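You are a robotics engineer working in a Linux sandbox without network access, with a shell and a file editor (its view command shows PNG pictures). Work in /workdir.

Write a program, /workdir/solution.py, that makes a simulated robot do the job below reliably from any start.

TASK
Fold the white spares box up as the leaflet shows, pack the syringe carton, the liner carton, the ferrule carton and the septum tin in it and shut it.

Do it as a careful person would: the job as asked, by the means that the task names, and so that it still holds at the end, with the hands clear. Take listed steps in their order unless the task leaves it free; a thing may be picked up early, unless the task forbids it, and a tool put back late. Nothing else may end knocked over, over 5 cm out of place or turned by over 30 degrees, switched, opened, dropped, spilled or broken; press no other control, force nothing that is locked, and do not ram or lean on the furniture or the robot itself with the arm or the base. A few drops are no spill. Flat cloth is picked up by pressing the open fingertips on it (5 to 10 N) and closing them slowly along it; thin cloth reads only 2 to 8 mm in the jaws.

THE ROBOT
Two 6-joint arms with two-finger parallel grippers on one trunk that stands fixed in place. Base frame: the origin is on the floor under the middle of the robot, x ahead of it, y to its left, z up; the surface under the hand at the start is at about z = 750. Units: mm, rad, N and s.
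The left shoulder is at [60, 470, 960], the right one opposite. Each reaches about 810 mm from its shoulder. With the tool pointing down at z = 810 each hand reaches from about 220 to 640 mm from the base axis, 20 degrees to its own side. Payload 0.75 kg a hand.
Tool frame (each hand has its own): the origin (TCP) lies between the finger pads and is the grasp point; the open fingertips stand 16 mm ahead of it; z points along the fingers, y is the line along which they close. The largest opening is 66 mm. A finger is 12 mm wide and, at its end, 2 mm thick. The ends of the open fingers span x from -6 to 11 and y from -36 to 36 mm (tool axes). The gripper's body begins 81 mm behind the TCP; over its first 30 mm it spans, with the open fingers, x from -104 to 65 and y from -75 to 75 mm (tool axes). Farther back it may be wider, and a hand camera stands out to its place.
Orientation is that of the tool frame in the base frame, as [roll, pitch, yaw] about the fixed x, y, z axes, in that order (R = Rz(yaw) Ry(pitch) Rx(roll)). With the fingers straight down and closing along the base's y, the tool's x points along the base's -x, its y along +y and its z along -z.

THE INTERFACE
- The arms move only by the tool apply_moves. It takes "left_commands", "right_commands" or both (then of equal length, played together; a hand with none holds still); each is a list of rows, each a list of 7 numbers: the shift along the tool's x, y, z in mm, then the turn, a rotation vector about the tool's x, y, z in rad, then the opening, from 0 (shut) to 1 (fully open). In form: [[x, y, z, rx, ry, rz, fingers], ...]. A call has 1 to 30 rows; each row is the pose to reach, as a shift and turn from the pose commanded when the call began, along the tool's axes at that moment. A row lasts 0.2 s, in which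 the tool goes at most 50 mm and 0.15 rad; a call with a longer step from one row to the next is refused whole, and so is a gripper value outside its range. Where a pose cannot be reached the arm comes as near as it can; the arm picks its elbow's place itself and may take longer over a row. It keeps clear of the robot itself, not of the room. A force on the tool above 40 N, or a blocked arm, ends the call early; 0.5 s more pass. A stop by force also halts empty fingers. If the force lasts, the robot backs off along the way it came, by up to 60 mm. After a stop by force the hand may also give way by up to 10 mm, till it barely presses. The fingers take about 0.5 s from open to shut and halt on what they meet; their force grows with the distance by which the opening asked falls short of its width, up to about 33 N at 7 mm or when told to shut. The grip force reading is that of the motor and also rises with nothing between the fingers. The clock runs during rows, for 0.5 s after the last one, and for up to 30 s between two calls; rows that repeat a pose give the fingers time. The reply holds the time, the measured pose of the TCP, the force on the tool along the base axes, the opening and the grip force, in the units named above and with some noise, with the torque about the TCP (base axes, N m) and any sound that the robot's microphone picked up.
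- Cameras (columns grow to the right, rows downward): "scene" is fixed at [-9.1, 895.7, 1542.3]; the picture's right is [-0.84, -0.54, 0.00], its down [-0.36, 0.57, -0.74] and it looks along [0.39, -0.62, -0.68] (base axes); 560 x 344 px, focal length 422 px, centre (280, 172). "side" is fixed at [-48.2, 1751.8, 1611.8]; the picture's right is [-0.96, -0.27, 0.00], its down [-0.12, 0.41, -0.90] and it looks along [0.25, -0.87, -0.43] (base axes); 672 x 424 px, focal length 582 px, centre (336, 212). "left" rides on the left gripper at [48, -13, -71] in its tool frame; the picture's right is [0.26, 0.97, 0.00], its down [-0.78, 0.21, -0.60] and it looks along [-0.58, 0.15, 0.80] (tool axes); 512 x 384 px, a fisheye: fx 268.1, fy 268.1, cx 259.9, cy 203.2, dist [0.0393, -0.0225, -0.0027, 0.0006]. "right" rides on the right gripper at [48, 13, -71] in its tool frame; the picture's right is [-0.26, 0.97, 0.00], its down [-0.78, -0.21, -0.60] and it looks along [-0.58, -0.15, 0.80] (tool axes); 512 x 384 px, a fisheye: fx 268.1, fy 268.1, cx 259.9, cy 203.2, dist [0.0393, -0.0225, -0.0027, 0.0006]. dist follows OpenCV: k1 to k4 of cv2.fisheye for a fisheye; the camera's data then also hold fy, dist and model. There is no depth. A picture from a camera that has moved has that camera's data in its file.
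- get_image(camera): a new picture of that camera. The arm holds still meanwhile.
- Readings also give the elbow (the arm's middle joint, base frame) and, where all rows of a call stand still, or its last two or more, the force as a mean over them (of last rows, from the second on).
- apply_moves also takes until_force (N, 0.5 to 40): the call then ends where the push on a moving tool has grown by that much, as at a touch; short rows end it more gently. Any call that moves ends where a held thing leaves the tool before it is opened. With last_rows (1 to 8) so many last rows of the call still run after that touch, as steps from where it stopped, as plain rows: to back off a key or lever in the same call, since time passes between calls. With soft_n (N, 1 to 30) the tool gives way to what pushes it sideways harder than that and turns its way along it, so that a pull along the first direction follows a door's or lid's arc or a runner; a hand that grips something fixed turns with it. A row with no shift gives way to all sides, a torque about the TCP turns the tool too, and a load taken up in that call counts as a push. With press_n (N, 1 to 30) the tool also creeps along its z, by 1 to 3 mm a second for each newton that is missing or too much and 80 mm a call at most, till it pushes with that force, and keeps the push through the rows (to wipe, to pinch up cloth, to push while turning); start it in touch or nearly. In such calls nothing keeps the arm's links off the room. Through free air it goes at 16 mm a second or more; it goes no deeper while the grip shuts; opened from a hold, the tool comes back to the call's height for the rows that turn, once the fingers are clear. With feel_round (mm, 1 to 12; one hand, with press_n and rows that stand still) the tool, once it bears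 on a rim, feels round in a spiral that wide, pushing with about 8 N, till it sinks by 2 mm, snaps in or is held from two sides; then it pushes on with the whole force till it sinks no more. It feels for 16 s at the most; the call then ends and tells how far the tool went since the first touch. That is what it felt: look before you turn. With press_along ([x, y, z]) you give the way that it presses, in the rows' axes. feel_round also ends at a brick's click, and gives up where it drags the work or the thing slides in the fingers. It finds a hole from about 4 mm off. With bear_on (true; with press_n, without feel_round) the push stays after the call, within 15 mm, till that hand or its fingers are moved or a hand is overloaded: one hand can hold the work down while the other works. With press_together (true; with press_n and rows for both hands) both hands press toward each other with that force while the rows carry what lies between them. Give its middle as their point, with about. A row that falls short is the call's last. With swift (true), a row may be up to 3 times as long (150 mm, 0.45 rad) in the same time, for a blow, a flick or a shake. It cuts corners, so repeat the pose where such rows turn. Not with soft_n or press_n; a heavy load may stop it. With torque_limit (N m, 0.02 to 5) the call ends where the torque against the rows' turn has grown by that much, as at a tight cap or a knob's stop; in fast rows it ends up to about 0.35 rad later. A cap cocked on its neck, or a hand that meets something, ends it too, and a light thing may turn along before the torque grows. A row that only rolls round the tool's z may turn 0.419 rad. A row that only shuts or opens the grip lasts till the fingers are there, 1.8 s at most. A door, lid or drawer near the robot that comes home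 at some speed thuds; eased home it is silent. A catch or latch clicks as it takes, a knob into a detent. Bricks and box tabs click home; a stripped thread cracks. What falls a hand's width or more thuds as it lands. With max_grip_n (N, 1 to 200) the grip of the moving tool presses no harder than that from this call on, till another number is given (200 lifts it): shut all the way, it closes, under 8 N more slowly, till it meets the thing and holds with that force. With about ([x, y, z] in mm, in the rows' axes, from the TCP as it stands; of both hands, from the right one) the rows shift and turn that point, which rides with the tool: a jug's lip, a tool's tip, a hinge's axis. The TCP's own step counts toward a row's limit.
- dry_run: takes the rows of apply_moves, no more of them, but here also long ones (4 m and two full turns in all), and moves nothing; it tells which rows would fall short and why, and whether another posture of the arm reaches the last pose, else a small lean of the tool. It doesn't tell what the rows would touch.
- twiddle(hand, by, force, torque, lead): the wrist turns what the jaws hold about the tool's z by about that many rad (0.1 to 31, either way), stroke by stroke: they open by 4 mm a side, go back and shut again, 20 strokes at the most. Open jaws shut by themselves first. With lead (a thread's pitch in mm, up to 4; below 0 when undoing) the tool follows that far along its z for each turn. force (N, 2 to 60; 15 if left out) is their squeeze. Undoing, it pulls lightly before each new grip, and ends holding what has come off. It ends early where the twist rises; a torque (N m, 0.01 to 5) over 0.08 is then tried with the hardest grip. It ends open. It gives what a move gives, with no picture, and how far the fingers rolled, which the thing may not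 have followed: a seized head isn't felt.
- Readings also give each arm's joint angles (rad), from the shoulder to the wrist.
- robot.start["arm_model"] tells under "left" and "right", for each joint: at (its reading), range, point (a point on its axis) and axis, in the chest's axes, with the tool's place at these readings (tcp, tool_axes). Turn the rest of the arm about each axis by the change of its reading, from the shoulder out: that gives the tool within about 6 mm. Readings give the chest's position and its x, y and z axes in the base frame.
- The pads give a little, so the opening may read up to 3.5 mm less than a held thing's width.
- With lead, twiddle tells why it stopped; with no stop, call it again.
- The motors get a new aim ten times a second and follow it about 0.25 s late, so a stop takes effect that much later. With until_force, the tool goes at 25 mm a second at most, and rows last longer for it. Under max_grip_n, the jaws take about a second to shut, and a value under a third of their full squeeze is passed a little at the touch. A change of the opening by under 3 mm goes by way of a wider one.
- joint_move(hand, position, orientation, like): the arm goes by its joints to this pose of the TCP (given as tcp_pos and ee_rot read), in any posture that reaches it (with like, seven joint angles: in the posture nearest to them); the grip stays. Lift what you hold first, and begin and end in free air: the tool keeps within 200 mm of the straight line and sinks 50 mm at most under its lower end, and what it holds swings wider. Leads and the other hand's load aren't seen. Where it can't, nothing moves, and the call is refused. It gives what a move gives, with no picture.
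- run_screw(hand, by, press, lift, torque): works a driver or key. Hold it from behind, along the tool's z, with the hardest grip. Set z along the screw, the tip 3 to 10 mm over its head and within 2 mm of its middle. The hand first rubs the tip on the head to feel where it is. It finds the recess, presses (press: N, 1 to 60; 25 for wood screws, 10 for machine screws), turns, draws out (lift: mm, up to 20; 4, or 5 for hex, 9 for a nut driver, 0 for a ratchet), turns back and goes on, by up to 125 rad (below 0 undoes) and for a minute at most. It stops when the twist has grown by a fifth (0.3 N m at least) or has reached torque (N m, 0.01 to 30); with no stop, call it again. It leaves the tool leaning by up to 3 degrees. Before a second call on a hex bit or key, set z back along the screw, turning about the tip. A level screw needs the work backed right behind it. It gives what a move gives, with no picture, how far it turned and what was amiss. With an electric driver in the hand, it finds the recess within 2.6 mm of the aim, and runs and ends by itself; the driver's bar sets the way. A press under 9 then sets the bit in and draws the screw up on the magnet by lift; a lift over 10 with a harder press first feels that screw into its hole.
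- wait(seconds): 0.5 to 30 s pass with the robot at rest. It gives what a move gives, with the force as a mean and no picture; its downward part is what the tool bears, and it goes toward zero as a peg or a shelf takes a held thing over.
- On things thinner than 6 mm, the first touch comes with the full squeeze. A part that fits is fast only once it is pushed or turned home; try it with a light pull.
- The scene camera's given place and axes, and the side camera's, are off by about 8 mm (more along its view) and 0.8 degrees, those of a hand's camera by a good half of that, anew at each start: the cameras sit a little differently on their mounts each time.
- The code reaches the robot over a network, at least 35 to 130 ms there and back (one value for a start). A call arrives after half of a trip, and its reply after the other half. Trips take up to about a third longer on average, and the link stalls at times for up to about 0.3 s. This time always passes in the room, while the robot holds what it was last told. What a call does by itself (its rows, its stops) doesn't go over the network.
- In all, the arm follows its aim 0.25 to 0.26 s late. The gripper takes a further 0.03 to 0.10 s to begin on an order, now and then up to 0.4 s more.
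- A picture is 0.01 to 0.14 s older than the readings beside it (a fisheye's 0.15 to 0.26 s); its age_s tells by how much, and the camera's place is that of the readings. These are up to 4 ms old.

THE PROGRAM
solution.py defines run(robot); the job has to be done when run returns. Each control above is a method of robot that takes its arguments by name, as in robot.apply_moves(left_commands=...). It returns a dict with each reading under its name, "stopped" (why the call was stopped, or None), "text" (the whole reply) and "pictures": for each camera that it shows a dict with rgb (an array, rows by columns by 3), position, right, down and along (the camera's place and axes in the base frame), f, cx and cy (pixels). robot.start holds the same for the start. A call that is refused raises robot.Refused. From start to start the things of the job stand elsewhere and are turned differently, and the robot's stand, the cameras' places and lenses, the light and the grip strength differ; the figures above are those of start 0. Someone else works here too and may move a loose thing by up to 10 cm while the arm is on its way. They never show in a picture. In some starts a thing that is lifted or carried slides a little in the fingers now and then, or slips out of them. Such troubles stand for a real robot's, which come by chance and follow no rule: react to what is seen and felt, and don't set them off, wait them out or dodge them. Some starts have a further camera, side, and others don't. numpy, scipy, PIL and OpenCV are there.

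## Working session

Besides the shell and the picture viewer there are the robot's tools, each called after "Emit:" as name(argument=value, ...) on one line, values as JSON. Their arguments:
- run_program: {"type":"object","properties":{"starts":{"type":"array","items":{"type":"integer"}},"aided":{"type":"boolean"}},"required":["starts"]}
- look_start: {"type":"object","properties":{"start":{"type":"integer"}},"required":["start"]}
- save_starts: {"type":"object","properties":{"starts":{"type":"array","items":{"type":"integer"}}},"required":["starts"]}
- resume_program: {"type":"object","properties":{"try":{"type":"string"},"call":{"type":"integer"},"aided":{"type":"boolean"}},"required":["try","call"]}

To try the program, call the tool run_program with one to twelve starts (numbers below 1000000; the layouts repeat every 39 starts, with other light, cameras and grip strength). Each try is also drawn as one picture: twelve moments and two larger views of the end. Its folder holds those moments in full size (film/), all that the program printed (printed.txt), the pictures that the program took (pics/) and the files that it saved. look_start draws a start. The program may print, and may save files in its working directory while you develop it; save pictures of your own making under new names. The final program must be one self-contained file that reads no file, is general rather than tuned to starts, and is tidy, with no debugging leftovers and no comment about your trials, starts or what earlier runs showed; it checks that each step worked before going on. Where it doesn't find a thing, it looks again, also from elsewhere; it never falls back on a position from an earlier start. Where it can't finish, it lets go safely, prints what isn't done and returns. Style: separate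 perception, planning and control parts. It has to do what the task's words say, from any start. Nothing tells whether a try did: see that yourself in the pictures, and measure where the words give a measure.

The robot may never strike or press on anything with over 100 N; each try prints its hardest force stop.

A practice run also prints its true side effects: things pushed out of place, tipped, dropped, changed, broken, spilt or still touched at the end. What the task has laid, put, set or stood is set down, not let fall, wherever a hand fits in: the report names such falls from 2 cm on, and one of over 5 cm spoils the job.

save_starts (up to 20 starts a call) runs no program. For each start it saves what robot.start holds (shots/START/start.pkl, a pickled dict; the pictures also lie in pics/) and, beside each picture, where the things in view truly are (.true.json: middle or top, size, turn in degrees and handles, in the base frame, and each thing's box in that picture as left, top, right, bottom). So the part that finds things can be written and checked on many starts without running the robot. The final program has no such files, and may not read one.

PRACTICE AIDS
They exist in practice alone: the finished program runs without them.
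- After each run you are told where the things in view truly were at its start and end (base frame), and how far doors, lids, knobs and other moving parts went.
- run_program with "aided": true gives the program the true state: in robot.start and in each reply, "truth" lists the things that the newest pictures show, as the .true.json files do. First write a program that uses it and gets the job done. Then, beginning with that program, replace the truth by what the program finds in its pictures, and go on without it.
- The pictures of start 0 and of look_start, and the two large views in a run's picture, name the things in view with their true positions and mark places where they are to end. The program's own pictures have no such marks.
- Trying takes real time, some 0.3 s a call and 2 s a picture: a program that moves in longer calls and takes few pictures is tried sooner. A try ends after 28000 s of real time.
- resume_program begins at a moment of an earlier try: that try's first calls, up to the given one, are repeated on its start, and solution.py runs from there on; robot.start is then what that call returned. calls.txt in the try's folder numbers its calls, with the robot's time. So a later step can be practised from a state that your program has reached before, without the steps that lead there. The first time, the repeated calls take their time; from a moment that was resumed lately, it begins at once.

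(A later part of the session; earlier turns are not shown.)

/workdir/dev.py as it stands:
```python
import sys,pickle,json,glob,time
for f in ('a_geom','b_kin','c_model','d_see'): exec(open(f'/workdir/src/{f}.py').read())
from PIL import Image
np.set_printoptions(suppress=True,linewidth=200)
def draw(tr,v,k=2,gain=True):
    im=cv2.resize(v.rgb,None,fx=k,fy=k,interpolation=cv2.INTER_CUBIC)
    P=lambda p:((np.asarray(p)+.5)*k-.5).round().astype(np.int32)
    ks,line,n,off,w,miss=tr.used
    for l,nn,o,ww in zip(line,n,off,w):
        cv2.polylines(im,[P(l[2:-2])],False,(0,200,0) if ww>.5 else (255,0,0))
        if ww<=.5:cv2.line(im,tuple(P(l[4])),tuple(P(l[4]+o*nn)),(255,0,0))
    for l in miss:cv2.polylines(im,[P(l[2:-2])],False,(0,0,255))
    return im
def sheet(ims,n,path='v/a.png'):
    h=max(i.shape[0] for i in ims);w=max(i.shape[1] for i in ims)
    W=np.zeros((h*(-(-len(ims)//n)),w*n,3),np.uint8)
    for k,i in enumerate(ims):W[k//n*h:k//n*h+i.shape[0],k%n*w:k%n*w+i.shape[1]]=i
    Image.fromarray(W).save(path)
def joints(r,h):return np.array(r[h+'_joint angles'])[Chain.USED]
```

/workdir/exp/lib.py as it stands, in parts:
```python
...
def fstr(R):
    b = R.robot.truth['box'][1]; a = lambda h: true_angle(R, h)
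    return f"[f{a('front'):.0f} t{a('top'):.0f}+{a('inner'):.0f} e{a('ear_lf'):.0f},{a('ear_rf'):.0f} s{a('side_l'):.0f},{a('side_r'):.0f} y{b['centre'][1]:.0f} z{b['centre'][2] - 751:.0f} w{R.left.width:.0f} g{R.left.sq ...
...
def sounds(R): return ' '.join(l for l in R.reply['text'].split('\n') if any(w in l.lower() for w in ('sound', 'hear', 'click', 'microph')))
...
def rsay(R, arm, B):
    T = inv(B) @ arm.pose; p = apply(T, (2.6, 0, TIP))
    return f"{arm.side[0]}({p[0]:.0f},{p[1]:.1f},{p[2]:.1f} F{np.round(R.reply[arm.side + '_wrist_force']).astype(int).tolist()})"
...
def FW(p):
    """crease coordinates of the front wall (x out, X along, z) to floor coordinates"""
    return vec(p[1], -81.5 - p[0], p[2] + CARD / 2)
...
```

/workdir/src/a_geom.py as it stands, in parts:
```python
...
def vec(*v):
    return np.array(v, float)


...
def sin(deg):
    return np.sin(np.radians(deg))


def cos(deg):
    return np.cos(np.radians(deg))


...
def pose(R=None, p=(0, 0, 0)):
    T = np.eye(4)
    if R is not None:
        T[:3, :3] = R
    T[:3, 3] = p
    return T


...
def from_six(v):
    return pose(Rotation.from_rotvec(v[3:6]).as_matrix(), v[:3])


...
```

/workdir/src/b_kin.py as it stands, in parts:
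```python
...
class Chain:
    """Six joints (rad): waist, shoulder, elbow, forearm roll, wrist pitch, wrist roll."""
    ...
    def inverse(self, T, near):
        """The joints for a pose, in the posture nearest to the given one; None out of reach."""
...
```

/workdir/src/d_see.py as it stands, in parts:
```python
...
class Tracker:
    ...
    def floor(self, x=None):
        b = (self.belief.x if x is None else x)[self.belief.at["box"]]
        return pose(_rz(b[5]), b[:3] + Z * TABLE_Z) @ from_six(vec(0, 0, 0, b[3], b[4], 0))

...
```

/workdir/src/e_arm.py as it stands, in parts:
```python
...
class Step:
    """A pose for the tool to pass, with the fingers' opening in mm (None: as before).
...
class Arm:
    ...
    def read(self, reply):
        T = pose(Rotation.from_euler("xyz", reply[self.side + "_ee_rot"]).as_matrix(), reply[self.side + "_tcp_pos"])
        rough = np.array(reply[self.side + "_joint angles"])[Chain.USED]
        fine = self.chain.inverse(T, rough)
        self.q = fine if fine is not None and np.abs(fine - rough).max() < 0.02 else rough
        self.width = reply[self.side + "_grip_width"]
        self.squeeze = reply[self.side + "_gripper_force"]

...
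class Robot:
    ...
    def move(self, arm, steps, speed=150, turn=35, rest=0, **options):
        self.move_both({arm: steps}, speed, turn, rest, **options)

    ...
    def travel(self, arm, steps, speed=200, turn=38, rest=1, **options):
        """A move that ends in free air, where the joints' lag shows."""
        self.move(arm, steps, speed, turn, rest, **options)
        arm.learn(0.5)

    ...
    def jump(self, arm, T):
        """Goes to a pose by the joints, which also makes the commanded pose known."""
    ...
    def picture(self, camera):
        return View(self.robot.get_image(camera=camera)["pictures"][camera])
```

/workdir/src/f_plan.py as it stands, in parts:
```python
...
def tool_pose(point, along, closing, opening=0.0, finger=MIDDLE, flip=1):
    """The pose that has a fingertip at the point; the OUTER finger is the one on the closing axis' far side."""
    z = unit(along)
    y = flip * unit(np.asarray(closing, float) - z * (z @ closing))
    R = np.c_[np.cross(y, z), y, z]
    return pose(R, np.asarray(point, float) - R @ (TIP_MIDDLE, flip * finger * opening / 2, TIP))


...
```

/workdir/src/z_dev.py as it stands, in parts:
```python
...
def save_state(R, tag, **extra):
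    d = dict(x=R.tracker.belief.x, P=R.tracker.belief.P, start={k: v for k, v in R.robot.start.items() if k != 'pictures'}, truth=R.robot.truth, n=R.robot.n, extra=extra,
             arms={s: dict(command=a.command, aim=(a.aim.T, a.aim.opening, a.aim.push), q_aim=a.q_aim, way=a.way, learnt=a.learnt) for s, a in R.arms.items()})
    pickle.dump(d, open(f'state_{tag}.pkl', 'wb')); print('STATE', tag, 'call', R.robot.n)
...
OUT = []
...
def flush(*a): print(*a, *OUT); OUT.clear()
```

```bash
cd /workdir; python3 - <<'E'
import ast
src=open('exp/lib.py').read(); t=ast.parse(src); last={}
for n in t.body:
    if isinstance(n,ast.FunctionDef): last[n.name]=n
keep='tilt_of mom fz tlook drag fork fold press balance recover best_flip ear_tool fold_ear fstr pinch5 raise_flap wall2 sounds clamp2 roll_in tilt_press rsay flip_for rlook FW notch v_close'.split()
out='\n'.join(ast.get_source_segment(src,last[k]) for k in keep)+'\n'
open('exp/lib_old.py','w').write(src); open('exp/lib.py','w').write(out); print(out)
E
```

```text
def tilt_of(R, C):
    T = inv(C.frame) @ R.left.pose; return np.degrees(np.arctan2(T[0, 2], -T[2, 2]))
def mom(R, C): return (inv(C.frame)[:3, :3] @ R.reply['left_wrist_torque'])[1]
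def fz(R): return R.reply['left_wrist_force'][2]
def tlook(R, T, opening=66):
    """A look with the truth as a prior."""
    tr, L = R.tracker, R.left
    R.swing(L, Step(T, opening), max_grip_n=200); v = R.picture('left'); b = R.robot.truth['box'][1]
    tr.place_box(*b['centre'][:2], b['yaw'], 4, 1.2)
    for h in HINGES: tr.expect(h, true_angle(R, h), 1.5)
    s = tr.see_box(v, 'left', L.q); OUT.append(f"see{s:.2f}"); return s
def drag(R, x, y, yaw, at=(0, 0), N=16):
    L = R.left; A = R.tracker.floor(); B = flat_pose(x, y, A[2, 3], yaw); g = grip((*at, CARD), -Z, Y)
    R.swing(L, Step(pose(None, 80 * Z) @ A @ g, 66)); R.travel(L, [Step(pose(None, 7 * Z) @ A @ g)])
    R.move(L, [Step(A @ g, 66, N)], speed=25, rest=1); OUT.append(f"F{fz(R):.0f}")
    R.move(L, [Step(B @ g, 66, N)], speed=50, turn=15, rest=1); OUT.append(f"F{fz(R):.0f}")
    R.move(L, [Step(pose(None, 80 * Z) @ B @ g)]); flush('drag', x, y, yaw, tr_str(R.robot))
def fork(R, name, C, a0, upto=90):
    L = R.left; n = C.length
    E = C.on_flap(a0, n, CARD / 2); zt = 3.0; h = E[2] - zt; w = min(E[0] + 12, 66)
    R.travel(L, [C.step((E[0] + 5, 0, zt + 20), 0, w, OUTER), C.step((E[0] + 5, 0, zt + 5), 0, w, OUTER)], speed=100)
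    R.move(L, [C.step((E[0] + 5, 0, zt), 0, w, OUTER)], speed=30)
    def at(a, opening=0):
        E = C.on_flap(a, n, CARD / 2); w = h / np.tan(np.radians(a)) + CARD / sin(a)
        return Step(C.tool(E - h * Z, 0, min(w, E[0]), OUTER), opening)
    R.move(L, [at(a0)], rest=2); note(R, C, name, 'met')
    for part in ((a0 + 4, a0 + 8, 32), (40, 50), (62, 76, 90)):
        R.move(L, [at(a) for a in part], speed=40); note(R, C, name, 'f', False)
    return n - h
def fold(R, name, C, r, top, hold=12, N=4):
    L = R.left
    R.move(L, [Step(C.tool(C.on_flap(a, r), a - 90), 0, N) for a in np.linspace(90, top, 7)[1:]], turn=25, rest=1); note(R, C, name, f'{top}'); OUT.append(tr_str(R.robot)[:22])
    R.robot.wait(seconds=hold); note(R, C, name, 'held', False); back = 0.6 * top
    R.move(L, [Step(C.tool(C.on_flap(a, r), a - 90), 0) for a in np.linspace(top, back, 7)[1:]], turn=25)
    R.move(L, [Step(L.aim.T, 20)], rest=2); R.move(L, [Step(pose(None, 50 * Z) @ L.aim.T, 20)]); note(R, C, name, 'rest', False)
def press(R, step, want=20, N=10):
    L = R.left; R.move(L, [step(N)], speed=25, rest=1)
    for _ in range(4):
        if fz(R) > want - 2: break
        N += min(want - fz(R), 8); R.move(L, [step(N)], speed=25, rest=1)
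    return N
def balance(R, C, E, w, want, level=0.1, t=-4.0, dt=0.5):
    L = R.left
    R.travel(L, [C.step(E + 22 * Z, t, w, OUTER), C.step(E + 7 * Z, t, w, OUTER)], speed=100)
    N = press(R, lambda N: C.step(E, t, w, OUTER, N), want); s = f"N{N:.0f} F{fz(R):.0f} m"
    for _ in range(10):
        if mom(R, C) > level: break
        t += dt; R.move(L, [C.step(E, t, w, OUTER, N)])
    OUT.append(s + f"{mom(R, C):.1f} t{t}"); return N, t
def recover(R, e):
    L = R.left; OUT.append('TR ' + str(e)[:70]); R.move(L, [Step(L.pose, min(66, L.width + 12))], max_grip_n=200, rest=1); R.move(L, [Step(pose(None, 60 * Z) @ L.pose, 66)])
def best_flip(R, name):
    return max((1, -1), key=lambda f: R.left.ease([Crease(R.tracker.floor(), name, f).step(Crease.on_flap(a, 40), a - 90) for a in range(90, 151, 10)]))
def ear_tool(R, name, a, r, z, flip, lean=0):
    ps = panel_poses(R.tracker.floor(), {**R.tracker.angles(), name: a}); p = PANELS[name]; s = np.sign(p.hinge[0]); T = ps[name]
    return tool_pose(apply(T, (s * (91.5 + z), p.hinge[1] + p.outward[1] * r, CARD / 2)), T[:3, :3] @ (-s * X), T[:3, 2], flip=flip)
def fold_ear(R, name, top=148, r=36, z=30, hold=15):
    L = R.left; a0 = true_angle(R, name)
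    flip = max((1, -1), key=lambda f: L.ease([Step(ear_tool(R, name, a, r, z, f)) for a in np.linspace(a0, top, 8)]))
    tlook(R, pose(None, 70 * Z) @ ear_tool(R, name, a0, r, z, flip), 40); at = lambda a, z=z: ear_tool(R, name, a, r, z, flip)
    R.travel(L, [Step(at(a0, z + 35), 24), Step(at(a0), 24)], speed=80); R.move(L, [Step(at(a0), 0)], rest=2); OUT.append(f"w{L.width} g{L.squeeze} {tr_str(R.robot)}")
    for part in np.array_split(np.linspace(a0, top, 13)[1:], 3):
        R.move(L, [Step(at(a), 0) for a in part]); OUT.append(f"{part[-1]:.0f}:{true_angle(R, name):.0f} {tr_str(R.robot)[:20]}")
    R.robot.wait(seconds=hold)
    R.move(L, [Step(at(a), 0) for a in np.linspace(top, 0.6 * top, 6)[1:]]); R.move(L, [Step(at(0.6 * top), 20)], rest=2); R.move(L, [Step(at(0.6 * top, z + 60), 20)])
    flush(name, flip, '->', tr_str(R.robot))
def fstr(R):
    b = R.robot.truth['box'][1]; a = lambda h: true_angle(R, h)
    return f"[f{a('front'):.0f} t{a('top'):.0f}+{a('inner'):.0f} e{a('ear_lf'):.0f},{a('ear_rf'):.0f} s{a('side_l'):.0f},{a('side_r'):.0f} y{b['centre'][1]:.0f} z{b['centre'][2] - 751:.0f} w{R.left.width:.0f} g{R.left.squeeze:.0f} F{fz(R):.0f}]" + ''.join(l for l in R.reply['text'].split('\n') if 'sound' in l or 'hear' in l or 'click' in l)
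def pinch5(R, name, C, want=22, ex=5.5, drag=2.5, roll=42, hold=7):
    L = R.left; n = C.length; gap = 3.5; w = min(66, n + gap + 13); E = vec(n + gap, 0, -CARD / 2)
    N, t = balance(R, C, E, w, want)
    E = vec(n - drag, 0, E[2]); c = w - gap - ex
    R.move(L, [Step(C.tool(E, t, w - gap - 1, OUTER), c, N)], rest=1); note(R, C, name, f's{mom(R, C):.1f}')
    w = L.width + 1; P = apply(inv(C.frame) @ C.tool(E, t, w, OUTER), (TIP_MIDDLE, -C.flip * w / 2, TIP)); c = min(c, L.width - 2); d = w - n
    span = lambda r: d * cos(r) + np.sqrt(n * n - (d * sin(r))**2)
    R.move(L, [Step(C.tool(P - X * r / 12, t + r, span(r), INNER), c - (w - span(r)) - r / 20, N * (1 - r / 120)) for r in (1, 3, 8, 14, 22, 32, 44) if r <= roll + 2], turn=30); note(R, C, name, 'R', False)
    if L.squeeze > 2: R.robot.wait(seconds=hold); note(R, C, name, 'H', False)
    R.move(L, [Step(C.tool(P + 12 * Z, roll, span(roll), INNER), w), C.step((n / 2, 0, 60), roll * .6, 66)], max_grip_n=200)
def raise_flap(R, name, flip, along=0):
    L = R.left; tr = R.tracker; C = Crease(tr.floor(), name, flip)
    for k in range(8):
        tlook(R, Crease(tr.floor(), name, flip, along).tool((C.length / 2, 0, 85), 0)); a0 = ang(R, name)
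        if a0 > 16: break
        try: pinch5(R, name, Crease(tr.floor(), name, flip, along))
        except Trouble as e: recover(R, e)
        flush(name, along)
    C = Crease(tr.floor(), name, flip)
    r = fork(R, name, C, max(a0, 11)); flush(name, 'fork')
    return C, r
def wall2(f, t, r, outside=0.0, top=8):
    return Crease.on_flap(f, 53.2) + Crease.on_flap(f + top, 6.8) + Crease.on_flap(f + t, r, outside)
def sounds(R): return ' '.join(l for l in R.reply['text'].split('\n') if any(w in l.lower() for w in ('sound', 'hear', 'click', 'microph')))
def clamp2(R, flip, N=20, force=9, roll=46, hold=10, want=18, d=4, along=0):
    L = R.left; tr = R.tracker; C = Crease(tr.floor(), 'front', flip, along); f0 = true_angle(R, 'front'); a = ang(R, 'inner')
    roll = min(roll, 94 - f0); xk = 60 * cos(f0) + 1.5; P = vec(-d, 0, CARD / 2); w = min(66, xk + d + 8)
    xe = 60 * cos(f0) + 50 * cos(f0 + a); top = 60 * sin(f0) + 50 * sin(f0 + a); x1 = max(xe + 8, xk + 8) - 66
    R.swing(L, C.step((min(x1, xe - 10), 0, top + 15), 0, 66, INNER))
    R.travel(L, [C.step((min(x1, xe - 10), 0, top - 15), 0, 66, INNER), C.step((-d, 0, 25), 1, 66, INNER), C.step(P + 7 * Z, 1, w, INNER)], speed=80); OUT.append(fstr(R))
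    N = press(R, lambda N: C.step(P, 1, w, INNER, N), want, N); note(R, C, 'front', f'N{N:.0f}')
    R.move(L, [Step(C.tool(P, 1, xk + d, INNER), 0, N)], rest=4, max_grip_n=force); OUT.append(fstr(R))
    w = L.width + 1
    for part in np.array_split(np.linspace(1, roll, 7)[1:], 2):
        R.move(L, [Step(C.tool(P, r, w - r / 15, INNER), 0, N * (1 - r / 120)) for r in part], turn=25, speed=30, rest=1); OUT.append(f"{part[-1]:.0f}" + fstr(R))
    R.robot.wait(seconds=hold); OUT.append(fstr(R))
    R.move(L, [Step(C.tool(P, r, w, INNER), 0, N * 0.5) for r in (roll * 0.6, roll * 0.3)], turn=30); OUT.append(fstr(R))
    R.move(L, [Step(C.tool(P + 4 * Z, roll * 0.3, 66, INNER), 66)], speed=30, rest=1, max_grip_n=200)
    R.move(L, [C.step(P + vec(-14, 0, 30), 10, 66, INNER), C.step(P + vec(-14, 0, 110), 5, 66, INNER)]); OUT.append(fstr(R))
def roll_in(R, flip, r=24, tau=-15, z=42, hold=6):
    L = R.left; C = Crease(R.tracker.floor(), 'front', flip); f0, t0 = true_angle(R, 'front'), ang(R, 'inner')
    at = lambda f, t, out=CARD / 2 + 0.5, tau=tau: C.step(wall2(f, t, r, out), tau, 66, INNER)
    R.swing(L, Step(pose(None, 40 * Z) @ at(f0, t0).T, 66)); R.travel(L, [Step(pose(None, 10 * Z) @ at(f0, t0).T, 66)], speed=60); OUT.append(fstr(R))
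    for part in (((f0, t0), (f0, t0 + 15), (f0 + 3, 100)), (((f0 + 90) / 2, 102), (92, 104)), ((92, 115), (92, 125), (92, 132))):
        R.move(L, [at(f, t) for f, t in part], speed=50); OUT.append(fstr(R))
    steps = []
    for t, ta in ((135, -8), (150, -4), (160, 0)):
        I = wall2(90, t, r, CARD / 2); w = (CARD / 2 - I[0]) / cos(ta); I[2] = max(I[2], z - 4); steps.append(C.step(I, ta, w, INNER, 3))
    R.move(L, steps, speed=30, rest=1); OUT.append(fstr(R))
    R.move(L, [Step(C.tool((-3.4, 0, z), 0), 0, 4)], speed=40, rest=3, max_grip_n=200); note(R, C, 'front', 'hard'); OUT.append(fstr(R) + sounds(R))
    R.robot.wait(seconds=hold); OUT.append(fstr(R)); flush()
    return C
def tilt_press(R, C, z0=42, tau=-50, w=13, pushes=(14, 20, 28), N=8):
    L = R.left
    def at(t, N, dz=0, w=w):
        z = max(z0, 58 - (w - 8.45 * cos(t)) / max(1e-3, sin(-t))); return Step(C.tool(vec(1.45, 0, z + dz), t, w, OUTER), w, N)
    R.move(L, [at(0, 3, w=11)], rest=2, max_grip_n=200); OUT.append(fstr(R))
    for t in np.linspace(0, tau, 5)[1:]:
        R.move(L, [at(t, N)], turn=25, rest=1); note(R, C, 'front', f'{t:.0f}'); OUT.append(fstr(R))
    flush()
    for k, N in enumerate(pushes):
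        R.move(L, [at(tau, N, -1.5 * (k + 1))], speed=20, rest=3); note(R, C, 'front', f'N{N}'); OUT.append(fstr(R) + sounds(R))
    flush()
def rsay(R, arm, B):
    T = inv(B) @ arm.pose; p = apply(T, (2.6, 0, TIP))
    return f"{arm.side[0]}({p[0]:.0f},{p[1]:.1f},{p[2]:.1f} F{np.round(R.reply[arm.side + '_wrist_force']).astype(int).tolist()})"
def flip_for(arm, make):
    return max((1, -1), key=lambda f: arm.ease(make(f)))
def rlook(R, arm, T, opening=66, truth=False):
    tr = R.tracker; R.swing(arm, Step(T, opening), max_grip_n=200); v = R.picture(arm.side)
    for h in HINGES: tr.expect(h, true_angle(R, h), 1.5)
    s = tr.see_box(v, arm.side, arm.q); OUT.append(f"see{s:.2f}"); return s
def FW(p):
    """crease coordinates of the front wall (x out, X along, z) to floor coordinates"""
    return vec(p[1], -81.5 - p[0], p[2] + CARD / 2)
def notch(R, XR=-55, XL=30, tau=-48, lean=0, zo=46, push=14):
    tr, L, Rt = R.tracker, R.left, R.right; B = tr.floor(); f0 = true_angle(R, 'front')
    pin = lambda z, N=0: Step(B @ tool_pose((XL, 10, CARD + z), (0, -.25, -1), Y, 20, flip=1), 20, N)
    R.swing(L, pin(90)); R.travel(L, [pin(7)], speed=100); R.move(L, [pin(0, 12)], speed=25, rest=1); OUT.append(rsay(R, L, B))
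    a = vec(0, -sin(tau), -cos(tau)); c = vec(0, -cos(tau), sin(tau)); a = a * cos(lean) + X * sin(lean)
    def rt(p, w, N=0, ex=0): return Step(B @ tool_pose(FW(p + XR * Y), a, c, w, OUTER, flip=-1), w - ex, N)
    on = lambda f, out=2.5: Crease.on_flap(f, zo, out)
    T = rt(on(90), 20).T; OUT.append(f"x{(inv(B) @ T)[:3, 0].round(1)} ease {Rt.ease([rt(on(f0), 66), rt(on(90), 20)]):.2f}")
    back = vec(-sin(tau), 0, cos(tau))
    R.swing(Rt, rt(on(f0, 5) + 50 * back, 66)); R.travel(Rt, [rt(on(f0, 5), 66)], speed=60); OUT.append(fstr(R) + rsay(R, Rt, B))
    for part in ((f0, (f0 + 90) / 2), (80, 93)):
        R.move(Rt, [rt(on(f), 66) for f in part], speed=40, rest=1); OUT.append(f"{part[-1]}" + fstr(R) + rsay(R, Rt, B))
    on = lambda f, out=2.5, r=42: Crease.on_flap(f, r, out)
    for w in (45, 30, 19):
        R.move(Rt, [rt(on(94, r=41 + (w - 19) / 8), w)], speed=30, rest=1); OUT.append(f"w{w}" + fstr(R) + f"{Rt.width} g{Rt.squeeze}")
    R.move(Rt, [rt(on(95), 18, push, 1)], speed=30, rest=2); OUT.append(f"N" + fstr(R) + f"{Rt.width} g{Rt.squeeze}" + rsay(R, Rt, B))
    flush(); return B, rt, on
def v_close(R, B, XL=48, z=14):
    L = R.left; lean = (-.4, 0, -1)
    v = lambda y, z, w, N=0: Step(B @ tool_pose((XL, y, z), lean, Y, flip=1), w, N)
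    vi = lambda x, z, w, N=0: Step(B @ tool_pose(FW(vec(x, XL, z)), lean, -Y, w, INNER, flip=-1), w, N)
    R.move(L, [Step(pose(None, 75 * Z) @ L.aim.T, 20)]); OUT.append(fstr(R))
    R.swing(L, vi(-36, 85, 50)); R.travel(L, [vi(-36, 62, 50)], speed=70); OUT.append(fstr(R))
    R.move(L, [vi(-35, 46, 50), vi(-31, 32, 48, 4)], speed=40); OUT.append(fstr(R) + rsay(R, L, B))
    R.move(L, [vi(-26, 18, 40, 9)], speed=30, rest=1); OUT.append(fstr(R) + rsay(R, L, B))
    R.move(L, [vi(-24, 16, 28, 8), vi(-17, 12, 19, 5)], speed=15, rest=1); OUT.append(fstr(R) + rsay(R, L, B))
    R.move(L, [v(-78.1, z, 7, 2)], speed=15, rest=3); OUT.append(fstr(R) + rsay(R, L, B)); flush()
    return v
```

```bash
cd /workdir; cat runs/053_start0/more.txt; ls runs/053_start0 runs/053_start0/pics runs/053_start0/film; ls v pics | head -50; cat show
```

```text
l(27,10.9,5.2 F[-5, 4, 19]) x[-1. -0.  0.] ease 0.27 [f49 t0+68 e87,87 s83,83 y247 z0 w20 g0 F20]r(-54,-94.0,56.9 F[-7, -15, 4]) 69.4[f66 t0+68 e87,87 s83,83 y247 z0 w20 g0 F20]r(-54,-79.1,65.8 F[-10, -18, 4]) 93[f89 t0+68 e90,90 s83,83 y247 z0 w20 g0 F19]r(-54,-61.2,68.4 F[-10, -21, 4]) w45[f87 t0+68 e89,89 s83,83 y249 z0 w20 g0 F19]45.1 g0.7 w30[f88 t1+76 e89,89 s83,83 y249 z0 w20 g0 F20]29.7 g0.0 w19[f89 t1+85 e89,89 s83,83 y249 z0 w20 g0 F20]19.3 g0.9 N[f89 t5+114 e90,90 s83,83 y249 z0 w20 g0 F19]17.7 g2.4r(-54,-75.4,50.5 F[-2, -5, 10])
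STATE notch call 383
[f89 t5+114 e90,90 s83,83 y249 z0 w20 g0 F-8] [f89 t5+114 e90,90 s83,83 y249 z0 w50 g0 F4] [f90 t11+119 e90,90 s84,84 y247 z0 w48 g1 F10]l(50,-76.3,37.4 F[-15, 11, 10]) [f90 t12+124 e90,90 s85,85 y242 z2 w42 g11 F0]l(51,-75.0,18.3 F[16, -8, 0]) [f90 t30+126 e90,90 s86,86 y246 z1 w26 g19 F-0]l(48,-72.7,14.9 F[-14, 10, 0]) [f90 t48+123 e90,90 s87,87 y248 z4 w14 g19 F0]l(47,-78.4,17.4 F[-9, 5, 0])
STATE v call 391
[f90 t52+122 e90,90 s88,88 y247 z2 w12 g6 F-0] N12[f90 t53+122 e90,90 s88,88 y247 z2 w12 g5 F0]17.6 g8.5r(-56,-74.9,47.5 F[1, 3, 2]) N17[f90 t53+122 e90,90 s88,88 y248 z2 w12 g4 F0]17.3 g9.5r(-56,-74.9,47.1 F[6, 10, 6]) N22[f90 t54+121 e90,90 s88,88 y248 z2 w12 g4 F-0]17.0 g16.0r(-56,-75.2,46.9 F[4, 8, 6]) N28[f90 t56+120 e90,90 s88,88 y248 z4 w12 g4 F0]16.8 g17.9r(-56,-76.7,46.6 F[8, 14, 10])
STATE home call 397
[f90 t55+120 e90,90 s88,88 y246 z2 w12 g3 F3] [f52 t24+77 e87,87 s86,86 y259 z0 w50 g0 F-7]
STATE end call 402
runs/053_start0:
calls.txt
film
film.png
log.pkl
more.txt
pics
printed.txt
solution.py
state_end.pkl
state_home.pkl
state_notch.pkl
state_v.pkl

runs/053_start0/film:
00_707s.png
01_707s.png
02_707s.png
03_745s.png
04_745s.png
05_745s.png
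06_745s.png
07_745s.png
08_745s.png
09_755s.png
10_755s.png
11_755s.png

runs/053_start0/pics:
427_right.json
427_right.png
454_left.json
454_left.png
pics:

v:
a.png
b.png
s0_left.png
s0_right.png
s0_scene.png
s0_side.png
scenes0.png
scenes1.png
#!/bin/bash
# show RUN START [first line]
for s in ${2//,/ }; do echo "== $s"; sed -n "${3:-9},\$p" /workdir/runs/$1_start$s/more.txt | sed 's/err \[[^]]*\] \[[^]]*\]//; s/box \[[^]]*\]//; s/  */ /g; s/[a-z_]*=-\?[01] //g; s/[a-z_]*=-\?[01]$//' | cut -c1-${W:-170}; done
```

View /workdir/runs/053_start0/film.png

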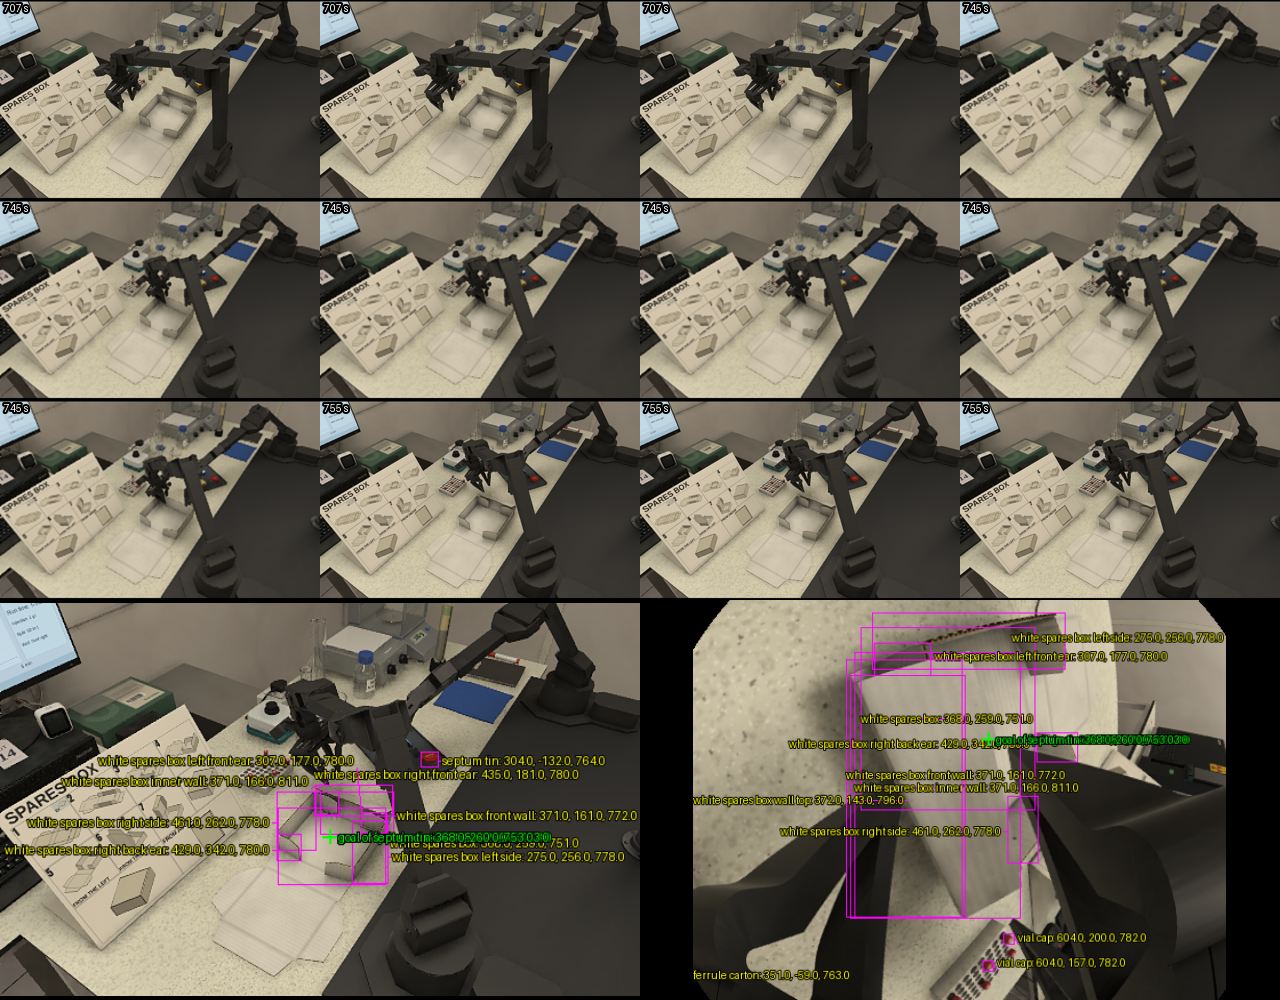

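```bash
cd /workdir; cat > exp/e30.py <<'E'
RESUME = '/workdir/runs/053_start0/state_v.pkl'
def experiment(R):
    tr, L, Rt = R.tracker, R.left, R.right; flip = R.extra['flip']; B = tr.floor(); tau = -48; XR = -55
    v = lambda y, z, w, N=0: Step(B @ tool_pose((48, y, z), (-.4, 0, -1), Y, flip=1), w, N)
    a = vec(0, -sin(tau), -cos(tau)); c = vec(0, -cos(tau), sin(tau))
    def rt(x, z, w=0, N=0): return Step(B @ tool_pose(FW(vec(x, XR, z)), a, c, flip=-1), w, N)
    R.move(Rt, [Step(Rt.aim.T, 34)], rest=1); R.move(Rt, [rt(25, 80, 30)], speed=60); OUT.append(fstr(R))
    R.move(L, [v(-78.1, 13, 11.5, 6)], rest=2); OUT.append(fstr(R))
    R.travel(Rt, [rt(0, 80, 1), rt(-16, 68, 1)], speed=60); OUT.append(fstr(R) + rsay(R, Rt, B)); flush()
    for k, N in enumerate((0, 8, 16, 24, 32)):
        R.move(Rt, [rt(-17 - k * 0.5, 56 - k, 1, N)], speed=20, rest=2); OUT.append(f"N{N}" + fstr(R) + rsay(R, Rt, B) + sounds(R)); flush()
    R.picture('left'); save_state(R, 'home', flip=flip)
    R.move(L, [v(-78.1, 13, 0, 6)], rest=4); OUT.append('sq' + fstr(R) + sounds(R))
    R.move(Rt, [rt(-16, 70, 1), rt(30, 100, 1)], speed=60); OUT.append(fstr(R))
    R.move(L, [v(-78, 16, 50)], rest=2); R.move(L, [v(-78, 100, 50)]); OUT.append(fstr(R)); flush()
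    save_state(R, 'end', flip=flip)
E
./mk e30
```

```text
ok
```

Emit:
resume_program(try="053_start0", call=391, aided=true)

```text
start 0: the program ran to its end; ended at 762 s after 14 calls; force stops 0; side effects: spares front is still touched; spares inner is still touched; picture: runs/054_start0/film.png
truly, at the start (base frame, mm): white spares box middle [412.0, 257.0, 751.0], turned 0.0 degrees; syringe carton middle [466.0, -183.0, 764.0], turned -121.0 degrees; white spares box inside top [412.0, 259.0, 753.0], turned 0.0 degrees; liner carton middle [404.0, -131.0, 763.0], turned -126.0 degrees; ferrule carton middle [351.0, -59.0, 763.0], turned -119.0 degrees; septum tin middle [304.0, -132.0, 764.0], turned -123.0 degrees; grey picking tray middle [392.0, -135.0, 756.0], turned -123.0 degrees; white spares box left side middle [294.0, 257.0, 751.0], turned to 0.0 degrees (shut 90.0, open 0.0); white spares box front wall middle [413.0, 149.0, 751.0], turned to -0.0 degrees (shut 90.0, open 0.0); white spares box left front ear middle [295.0, 149.0, 751.0], turned to -0.0 degrees (shut 90.0, open 0.0); white spares box wall top middle [413.0, 119.0, 751.0], turned to -0.0 degrees (shut 90.0, open 0.0); white spares box inner wall middle [413.0, 90.0, 751.0], turned to -0.0 degrees (shut 90.0, open 0.0); white spares box back wall middle [412.0, 366.0, 751.0], turned to -0.0 degrees (shut 90.0, open 0.0); white spares box left back ear middle [294.0, 364.0, 751.0], turned to 0.0 degrees (shut 90.0, open 0.0); headspace cap middle [605.0, -64.0, 821.0], turned -90.0 degrees; white spares box right side middle [530.0, 258.0, 751.0], turned to 0.0 degrees (shut 90.0, open 0.0)
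truly, at the end (base frame, mm): white spares box middle [372.0, 225.0, 817.0], turned 1.0 degrees; syringe carton middle [466.0, -183.0, 764.0], turned -121.0 degrees; white spares box inside top [372.0, 227.0, 818.0], turned 1.0 degrees; liner carton middle [404.0, -131.0, 763.0], turned -126.0 degrees; ferrule carton middle [351.0, -59.0, 763.0], turned -119.0 degrees; septum tin middle [304.0, -132.0, 764.0], turned -123.0 degrees; white spares box right front ear middle [432.0, 154.0, 865.0], turned to 88.5 degrees (shut 90.0, open 0.0); white spares box left front ear middle [307.0, 150.0, 850.0], turned to 88.5 degrees (shut 90.0, open 0.0); white spares box wall top middle [366.0, 145.0, 887.0], turned to 30.1 degrees (shut 90.0, open 0.0); white spares box front wall middle [370.0, 144.0, 857.0], turned to 78.5 degrees (shut 90.0, open 0.0); white spares box inner wall middle [367.0, 169.0, 877.0], turned to 90.5 degrees (shut 90.0, open 0.0); white spares box right side middle [461.0, 232.0, 854.0], turned to 87.7 degrees (shut 90.0, open 0.0); white spares box left side middle [277.0, 227.0, 832.0], turned to 87.7 degrees (shut 90.0, open 0.0); white spares box right back ear middle [432.0, 312.0, 837.0], turned to 83.4 degrees (shut 90.0, open 0.0); white spares box back wall middle [372.0, 332.0, 798.0], turned to -0.3 degrees (shut 90.0, open 0.0); white spares box left back ear middle [305.0, 312.0, 822.0], turned to 76.6 degrees (shut 90.0, open 0.0)
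truly, parts that move: white spares box left side turns from 90 (shut) to 0 (open) degrees: 0 at the start, 0 to 87.9 on the way, 87.7 at the end; white spares box front wall turns from 90 (shut) to 0 (open) degrees: -0 at the start, -0 to 90.6 on the way, 78.5 at the end; white spares box left front ear turns from 90 (shut) to 0 (open) degrees: -0 at the start, -0 to 90 on the way, 88.5 at the end; white spares box wall top turns from 90 (shut) to 0 (open) degrees: -0 at the start, -0 to 59.4 on the way, 30.1 at the end; white spares box inner wall turns from 90 (shut) to 0 (open) degrees: -0 at the start, -0 to 125.8 on the way, 90.5 at the end; white spares box back wall turns from 90 (shut) to 0 (open) degrees: -0 at the start, -0.3 to 0.3 on the way, -0.3 at the end; white spares box left back ear turns from 90 (shut) to 0 (open) degrees: 0 at the start, 0 to 76.6 on the way, 76.6 at the end; white spares box right side turns from 90 (shut) to 0 (open) degrees: 0 at the start, 0 to 87.9 on the way, 87.7 at the end
```

```bash
cd /workdir; cat $(ls -d runs/* | tail -1)/more.txt
```

```text
[f90 t59+121 e90,90 s88,88 y247 z5 w8 g12 F0] [f90 t55+120 e90,90 s88,88 y245 z3 w12 g2 F2] [f90 t55+120 e90,90 s88,88 y245 z2 w13 g2 F1]r(-54,-62.5,86.7 F[-9, -17, 4])
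N0[f90 t55+120 e90,90 s88,88 y245 z2 w13 g2 F2]r(-53,-60.5,70.8 F[-5, -10, 4])
N8[f90 t55+120 e90,90 s88,88 y245 z2 w13 g2 F1]r(-54,-62.6,60.2 F[-9, -14, 5])
N16[f90 t55+120 e90,90 s88,88 y245 z2 w12 g1 F1]r(-54,-63.3,54.8 F[-2, -8, 6])
N24[f90 t55+120 e90,90 s88,88 y245 z1 w12 g3 F0]r(-54,-63.2,54.2 F[-5, -11, 10])
N32[f90 t56+119 e90,90 s88,88 y245 z0 w12 g1 F1]r(-53,-62.6,53.9 F[-6, -11, 15])
STATE home call 401
sq[f90 t59+120 e90,90 s88,88 y246 z1 w8 g21 F2] [f90 t59+120 e90,90 s88,88 y243 z1 w8 g21 F1] [f78 t30+90 e88,88 s88,88 y225 z66 w52 g5 F-8]
STATE end call 405
```

```bash
cd /workdir; cat > an16.py <<'E'
import pickle,sys,numpy as np
exec(open('dev.py').read())
log=pickle.load(open(sys.argv[1]+'/log.pkl','rb')); side=sys.argv[2]
st=pickle.load(open('shots/0/start.pkl','rb')); ch=Chain(st,side)
d=pickle.load(open(sys.argv[3],'rb')); cmd=d['arms'][side]['command']; print('learnt',(d['arms'][side]['learnt']*1000).round(0))
for k,a,r in log[1:]:
    if k!='apply_moves': continue
    rows=a.get(side+'_commands')
    T=pose(Rotation.from_euler('xyz',r[side+'_ee_rot']).as_matrix(),r[side+'_tcp_pos']); q=ch.inverse(T,np.array(r[side+'_joint angles'])[Chain.USED])
    if r['stopped']: cmd=T; print('STOP',r['stopped'][:60]); continue
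    if rows:
        cmd=cmd@from_six(np.array(rows[-1][:6])); qc=ch.inverse(cmd,q)
        print(len(rows),(T[:3,3]-cmd[:3,3]).round(1),((q-qc)*1000).round(0),q.round(2),np.round(r[side+'_wrist_force']))
E
python3 an16.py runs/054_start0 right runs/053_start0/state_v.pkl; python3 an16.py runs/053_start0 right runs/044_start0/state_cal.pkl
```

```text
learnt [[-1.  2.  4.  7. -2.  2.]
 [ 0.  1.  4. -5. -1. -3.]]
2 [-1.3 -1.7 -5.8] [  1.   6.   2. -14.   1.   9.] [1.07 0.98 1.05 0.87 0.52 0.34] [-6. -9. -1.]
4 [ -2.3  -1.5 -16.6] [ 2. 25.  2.  7. -2. -8.] [1.03 0.79 1.26 0.96 0.51 0.22] [ 8. 15. -7.]
6 [ 1.8 -1.4  8.1] [ -3. -20.  15.   7.  -4. -13.] [1.07 0.94 1.   0.8  0.55 0.42] [ -9. -17.   4.]
6 [ 1.5 -0.   8.7] [ -1. -17.   6.  -4.  -0.  -0.] [1.08 0.98 0.99 0.81 0.54 0.41] [ -5. -10.   4.]
4 [2.1 0.5 9.6] [ -2. -17.   4.  -6.   0.  -1.] [1.08 0.99 0.99 0.81 0.54 0.41] [ -9. -14.   5.]
4 [ 3.4  2.6 15.6] [ -2. -23.  -1.  -4.  -1.  -6.] [1.08 1.   0.99 0.81 0.54 0.41] [-2. -8.  6.]
4 [ 5.8  5.5 26.2] [ -3. -35.  -5.   1.  -3.  -6.] [1.08 1.01 0.99 0.81 0.53 0.41] [ -5. -11.  10.]
4 [ 8.   9.1 37.1] [ -3. -48.  -9.   6.  -7.  -7.] [1.08 1.01 0.99 0.82 0.53 0.41] [ -6. -11.  15.]
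9 [ -2.8   0.  -18.4] [  3.  31.  -1.  11.  -3. -11.] [1.03 0.75 1.28 0.93 0.52 0.26] [10. 16. -5.]
learnt [[-1.  2.  5.  6.  0.  0.]
 [ 0. -0.  1. -1.  1. -3.]]
4 [ -2.   -2.6 -26. ] [ -0.  44.  -3.   9.  12. -11.] [1.1  0.49 1.62 0.13 0.33 2.58] [ 6. 14. -3.]
22 [-3.6 -2.6 -8.7] [ 4.  7. 12.  1. -4.  5.] [1.01 0.74 1.38 1.02 0.5  0.14] [ -8. -12.   4.]
6 [-0.3 -5.1 -9.1] [-3.  5. 14. -5.  0.  0.] [1.05 0.9  1.19 0.96 0.49 0.23] [ -7. -15.   4.]
5 [  1.3  -5.5 -11.2] [ -6.   9.  15.   7.  -1. -13.] [1.06 0.93 1.09 0.87 0.53 0.34] [-10. -18.   4.]
5 [  1.6  -5.7 -12.6] [-6.  9. 17.  6. -3. -9.] [1.08 0.99 0.96 0.77 0.57 0.47] [-10. -21.   4.]
3 [ -5.7  -6.1 -38.9] [ 3. 54.  5. -2.  1.  8.] [1.07 0.98 1.01 0.81 0.54 0.42] [ 9. 15. -7.]
3 [ -5.5  -5.7 -35.3] [ 2. 49.  5.  7.  1. -7.] [1.07 0.97 1.05 0.86 0.52 0.36] [10. 18. -6.]
3 [ -5.4  -4.7 -30.1] [  2.  45.  -5. -11.  12.  14.] [1.07 0.97 1.06 0.87 0.52 0.34] [ 9. 15.  1.]
4 [0.3 0.9 8.9] [  1. -18.   9.   1.  -6.  11.] [1.07 0.97 1.07 0.88 0.51 0.34] [-2. -5. 10.]
STOP stopped in row 4 (left hand): the held thing left the tool; 
2 [-1.2  0.5  5.7] [  2. -14.  10.   3.  -3.   8.] [1.07 0.97 1.07 0.89 0.51 0.34] [-2. -6.  4.]
3 [-1.7  3.8  8.2] [ 5. -9. -6. -5.  1.  5.] [1.07 0.98 1.07 0.88 0.51 0.33] [1. 3. 2.]
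3 [-0.1  7.2 15.7] [  5. -15. -13.   5.  -3.   1.] [1.07 0.98 1.07 0.89 0.51 0.32] [ 6. 10.  6.]
3 [ 1.   9.3 22.1] [  6. -22. -17.   4.  -3.   2.] [1.07 0.98 1.07 0.89 0.51 0.32] [4. 8. 6.]
3 [ 2.6 10.8 29.5] [  5. -34. -15.  10.  -5.  -1.] [1.07 0.97 1.08 0.9  0.5  0.31] [ 8. 14. 10.]
STOP stopped in row 3 (left hand): the held thing left the tool; 
3 [ -4.3  -9.9 -36.9] [ -0.  36.  37.  21. -16. -24.] [1.07 0.94 1.09 0.88 0.51 0.33] [ 3.  4. -6.]
2 [ -2.   -3.  -28.6] [ -0.  43.   8.  28. -10. -35.] [1.03 0.78 1.28 0.96 0.52 0.22] [ 8. 15. -7.]
```

```bash
cd /workdir; python3 an16.py runs/053_start0 left runs/044_start0/state_cal.pkl; python3 - <<'E'
import pickle
log=pickle.load(open('runs/053_start0/log.pkl','rb'))
for k,a,r in log[1:]:
    if r.get('stopped'): print(r['text'][:700]); print([x for x in r if x not in ('text','truth')]); break
E
```

```text
learnt [[  6. -10.  -9. -16.  -6.   2.]
 [ 11.  -4.  -3.  -9.  -4.   5.]]
9 [ 5.9 -0.7  5.8] [  0.  -5. -18. -16.   5.   1.] [0.43 0.27 1.95 0.3  0.81 0.3 ] [ 3. -1.  5.]
6 [ 3.7 -1.4  4.3] [  3.  -8.  -6. -12.  -1.   4.] [0.44 0.45 2.01 0.4  0.58 0.17] [ 2. -1.  5.]
4 [ 6.2 -2.7 11.7] [  2. -27.  -8. -13.   7.   8.] [0.44 0.47 2.01 0.4  0.57 0.16] [-5.  4. 19.]
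3 [ -4.2   3.  -15.1] [  1.  31.  11.  -7. -13.  -2.] [0.44 0.3  1.98 0.31 0.76 0.27] [ 1.  0. -8.]
8 [0.9 0.  2.2] [ 2. -3. -4. -8.  3. -2.] [0.58 0.74 1.18 0.21 1.52 0.58] [-17.  12.  -0.]
3 [ 4.1 -1.9  4.8] [  3.   3. -26. -11.  15.   7.] [0.58 0.78 1.19 0.21 1.47 0.57] [-5.  3.  4.]
5 [2.2 0.1 6.3] [  3.  -6. -15. -14.  18.   9.] [0.59 0.83 1.19 0.22 1.41 0.57] [-15.  11.  10.]
STOP stopped in row 4 (left hand): the held thing left the tool; 
2 [4.8 1.6 3.8] [ -5.  -3. -11. -10.   6. -10.] [0.58 0.86 1.2  0.23 1.37 0.55] [16. -8.  0.]
5 [0.4 3.1 4.3] [ -6. -11.   6.  -0.   8.   1.] [0.58 0.86 1.22 0.23 1.36 0.56] [-14.  10.  -0.]
5 [0.8 1.2 4.1] [ -4. -15.  14.   2.  -8.  19.] [0.58 0.86 1.21 0.24 1.36 0.59] [-9.  5.  0.]
3 [1.4 0.8 3.8] [ -3. -14.  12.   1. -10.  18.] [0.58 0.86 1.21 0.24 1.36 0.58] [ 5. -3. -0.]
STOP stopped in row 3 (left hand): the held thing left the tool; 
3 [1.7 1.2 4.9] [ -4. -15.   8.   0.  -4.   5.] [0.58 0.86 1.21 0.24 1.37 0.57] [-17.  12.   3.]
3 [ -4.5   3.4 -13.5] [-1. 26.  4.  0. -0.  3.] [0.59 0.85 1.2  0.24 1.37 0.57] [ 3. -2. -6.]
3 [ -3.7   2.4 -16.8] [ -0.  26.  16.   1. -11.  -6.] [0.59 0.72 1.16 0.23 1.54 0.6 ] [-2.  1. -7.]
clock: 737.8
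left_tcp_pos: [435.4, 171.1, 782.9]
left_ee_rot: [-3.131, -0.353, -3.096]
left_wrist_force: [7.6, -3.3, 0.5]
left_wrist_torque: [-0.11, -0.2, -0.03]
left_grip_width: 43.7
left_gripper_force: 11.3
left_joint angles: [0.583, 0.864, 0.0, 1.19, 0.218, 1.375, 0.557]
left_elbow: [279.7, 325.4, 1110.3]
right_tcp_pos: [320.7, 157.7, 806.6]
right_ee_rot: [2.309, 0.019, -3.091]
right_wrist_force: [-2.8, -3.4, 0.0]
right_wrist_torque: [-0.05, -0.14, -0.12]
right_grip_width: 18.2
right_gripper_force: 4.2
right_joint angles: [1.066, 0.977, 0.0, 1.07, 0.89, 0.51, 0.34]
right_elbow: [193.4, -222.9, 1078.7]
left joints allow a turn about the tool's z of: [3.491, -2.443]
chest position: [0.0, -0
['stopped', 'clock', 'left_tcp_pos', 'left_ee_rot', 'left_wrist_force', 'left_wrist_torque', 'left_grip_width', 'left_gripper_force', 'left_joint angles', 'left_elbow', 'right_tcp_pos', 'right_ee_rot', 'right_wrist_force', 'right_wrist_torque', 'right_grip_width', 'right_gripper_force', 'right_joint angles', 'right_elbow', "left joints allow a turn about the tool's z of", 'chest position', 'chest axes', 'stops so far', 'stopped in row 4 (left hand)', 'pictures']
```

```bash
cd /workdir; cat > exp/e31.py <<'E'
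RESUME = '/workdir/runs/053_start0/state_v.pkl'
def experiment(R):
    tr, L, Rt = R.tracker, R.left, R.right; flip = R.extra['flip']; B = tr.floor(); tau = -48; XR = -55
    v = lambda y, z, w, N=0: Step(B @ tool_pose((48, y, z), (-.4, 0, -1), Y, flip=1), w, N)
    a = vec(0, -sin(tau), -cos(tau)); c = vec(0, -cos(tau), sin(tau))
    def rt(x, z, w=0, N=0): return Step(B @ tool_pose(FW(vec(x, XR, z)), a, c, flip=-1), w, N)
    R.move(Rt, [Step(Rt.aim.T, 34)], rest=1); R.move(Rt, [rt(25, 90, 30)], speed=60); R.jump(Rt, rt(25, 100).T)
    R.move(L, [v(-78.1, 13, 12.5, 8)], rest=2); OUT.append(fstr(R))
    R.travel(Rt, [rt(0, 80, 1), rt(-12, 68, 1)], speed=60); OUT.append(fstr(R) + rsay(R, Rt, B)); flush()
    for x, z, N in ((-13, 56, 0), (-13, 55, 10), (-14, 54, 20), (-17, 53, 20), (-20, 52, 22), (-23, 51, 24), (-26, 50, 28)):
        R.move(Rt, [rt(x, z, 1, N)], speed=20, rest=2); OUT.append(f"N{N}" + fstr(R) + rsay(R, Rt, B) + sounds(R)); flush()
    R.picture('left'); save_state(R, 'home', flip=flip)
    R.move(L, [v(-78.1, 13, 0, 6)], rest=4); OUT.append('sq' + fstr(R) + sounds(R))
    R.move(Rt, [rt(-16, 70, 1), rt(30, 100, 1)], speed=60); OUT.append(fstr(R))
    R.move(L, [v(-78, 16, 50)], rest=2); OUT.append(fstr(R)); flush()
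    save_state(R, 'end', flip=flip)
E
./mk e31
```

```text
ok
```

Emit:
resume_program(try="053_start0", call=391, aided=true)

```text
start 0: the program ran to its end; ended at 764 s after 16 calls; force stops 0; side effects: spares inner is still touched; picture: runs/055_start0/film.png
truly, at the start (base frame, mm): white spares box middle [412.0, 257.0, 751.0], turned 0.0 degrees; syringe carton middle [466.0, -183.0, 764.0], turned -121.0 degrees; white spares box inside top [412.0, 259.0, 753.0], turned 0.0 degrees; liner carton middle [404.0, -131.0, 763.0], turned -126.0 degrees; ferrule carton middle [351.0, -59.0, 763.0], turned -119.0 degrees; septum tin middle [304.0, -132.0, 764.0], turned -123.0 degrees; grey picking tray middle [392.0, -135.0, 756.0], turned -123.0 degrees; white spares box left side middle [294.0, 257.0, 751.0], turned to 0.0 degrees (shut 90.0, open 0.0); white spares box front wall middle [413.0, 149.0, 751.0], turned to -0.0 degrees (shut 90.0, open 0.0); white spares box left front ear middle [295.0, 149.0, 751.0], turned to -0.0 degrees (shut 90.0, open 0.0); white spares box wall top middle [413.0, 119.0, 751.0], turned to -0.0 degrees (shut 90.0, open 0.0); white spares box inner wall middle [413.0, 90.0, 751.0], turned to -0.0 degrees (shut 90.0, open 0.0); white spares box back wall middle [412.0, 366.0, 751.0], turned to -0.0 degrees (shut 90.0, open 0.0); white spares box left back ear middle [294.0, 364.0, 751.0], turned to 0.0 degrees (shut 90.0, open 0.0); headspace cap middle [605.0, -64.0, 821.0], turned -90.0 degrees; white spares box right side middle [530.0, 258.0, 751.0], turned to 0.0 degrees (shut 90.0, open 0.0)
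truly, at the end (base frame, mm): white spares box middle [368.0, 230.0, 752.0], turned 2.0 degrees; syringe carton middle [466.0, -183.0, 764.0], turned -121.0 degrees; white spares box inside top [368.0, 232.0, 753.0], turned 2.0 degrees; liner carton middle [404.0, -131.0, 763.0], turned -126.0 degrees; ferrule carton middle [351.0, -59.0, 763.0], turned -119.0 degrees; septum tin middle [304.0, -132.0, 764.0], turned -123.0 degrees; white spares box inner wall middle [370.0, 169.0, 794.0], turned to 90.4 degrees (shut 90.0, open 0.0); white spares box wall top middle [371.0, 146.0, 807.0], turned to 43.1 degrees (shut 90.0, open 0.0); white spares box front wall middle [371.0, 146.0, 778.0], turned to 84.6 degrees (shut 90.0, open 0.0); white spares box right side middle [460.0, 233.0, 778.0], turned to 88.2 degrees (shut 90.0, open 0.0); white spares box left front ear middle [307.0, 150.0, 779.0], turned to 89.1 degrees (shut 90.0, open 0.0); white spares box left side middle [276.0, 227.0, 778.0], turned to 88.2 degrees (shut 90.0, open 0.0); white spares box right back ear middle [429.0, 314.0, 779.0], turned to 83.4 degrees (shut 90.0, open 0.0); vial cap middle [604.0, 157.0, 782.0], turned -90.0 degrees; vial cap middle [604.0, 200.0, 782.0], turned -90.0 degrees; sample vial middle [604.0, 200.0, 768.0], turned -90.0 degrees
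truly, parts that move: white spares box left side turns from 90 (shut) to 0 (open) degrees: 0 at the start, 0 to 88.3 on the way, 88.2 at the end; white spares box front wall turns from 90 (shut) to 0 (open) degrees: -0 at the start, -0 to 90.6 on the way, 84.6 at the end; white spares box left front ear turns from 90 (shut) to 0 (open) degrees: -0 at the start, -0 to 90.1 on the way, 89.1 at the end; white spares box wall top turns from 90 (shut) to 0 (open) degrees: -0 at the start, -0 to 69.1 on the way, 43.1 at the end; white spares box inner wall turns from 90 (shut) to 0 (open) degrees: -0 at the start, -0 to 123.3 on the way, 90.4 at the end; white spares box back wall turns from 90 (shut) to 0 (open) degrees: -0 at the start, -0 to -0 on the way, -0 at the end; white spares box left back ear turns from 90 (shut) to 0 (open) degrees: 0 at the start, 0 to 76.6 on the way, 76.6 at the end; white spares box right side turns from 90 (shut) to 0 (open) degrees: 0 at the start, 0 to 88.4 on the way, 88.2 at the end
```

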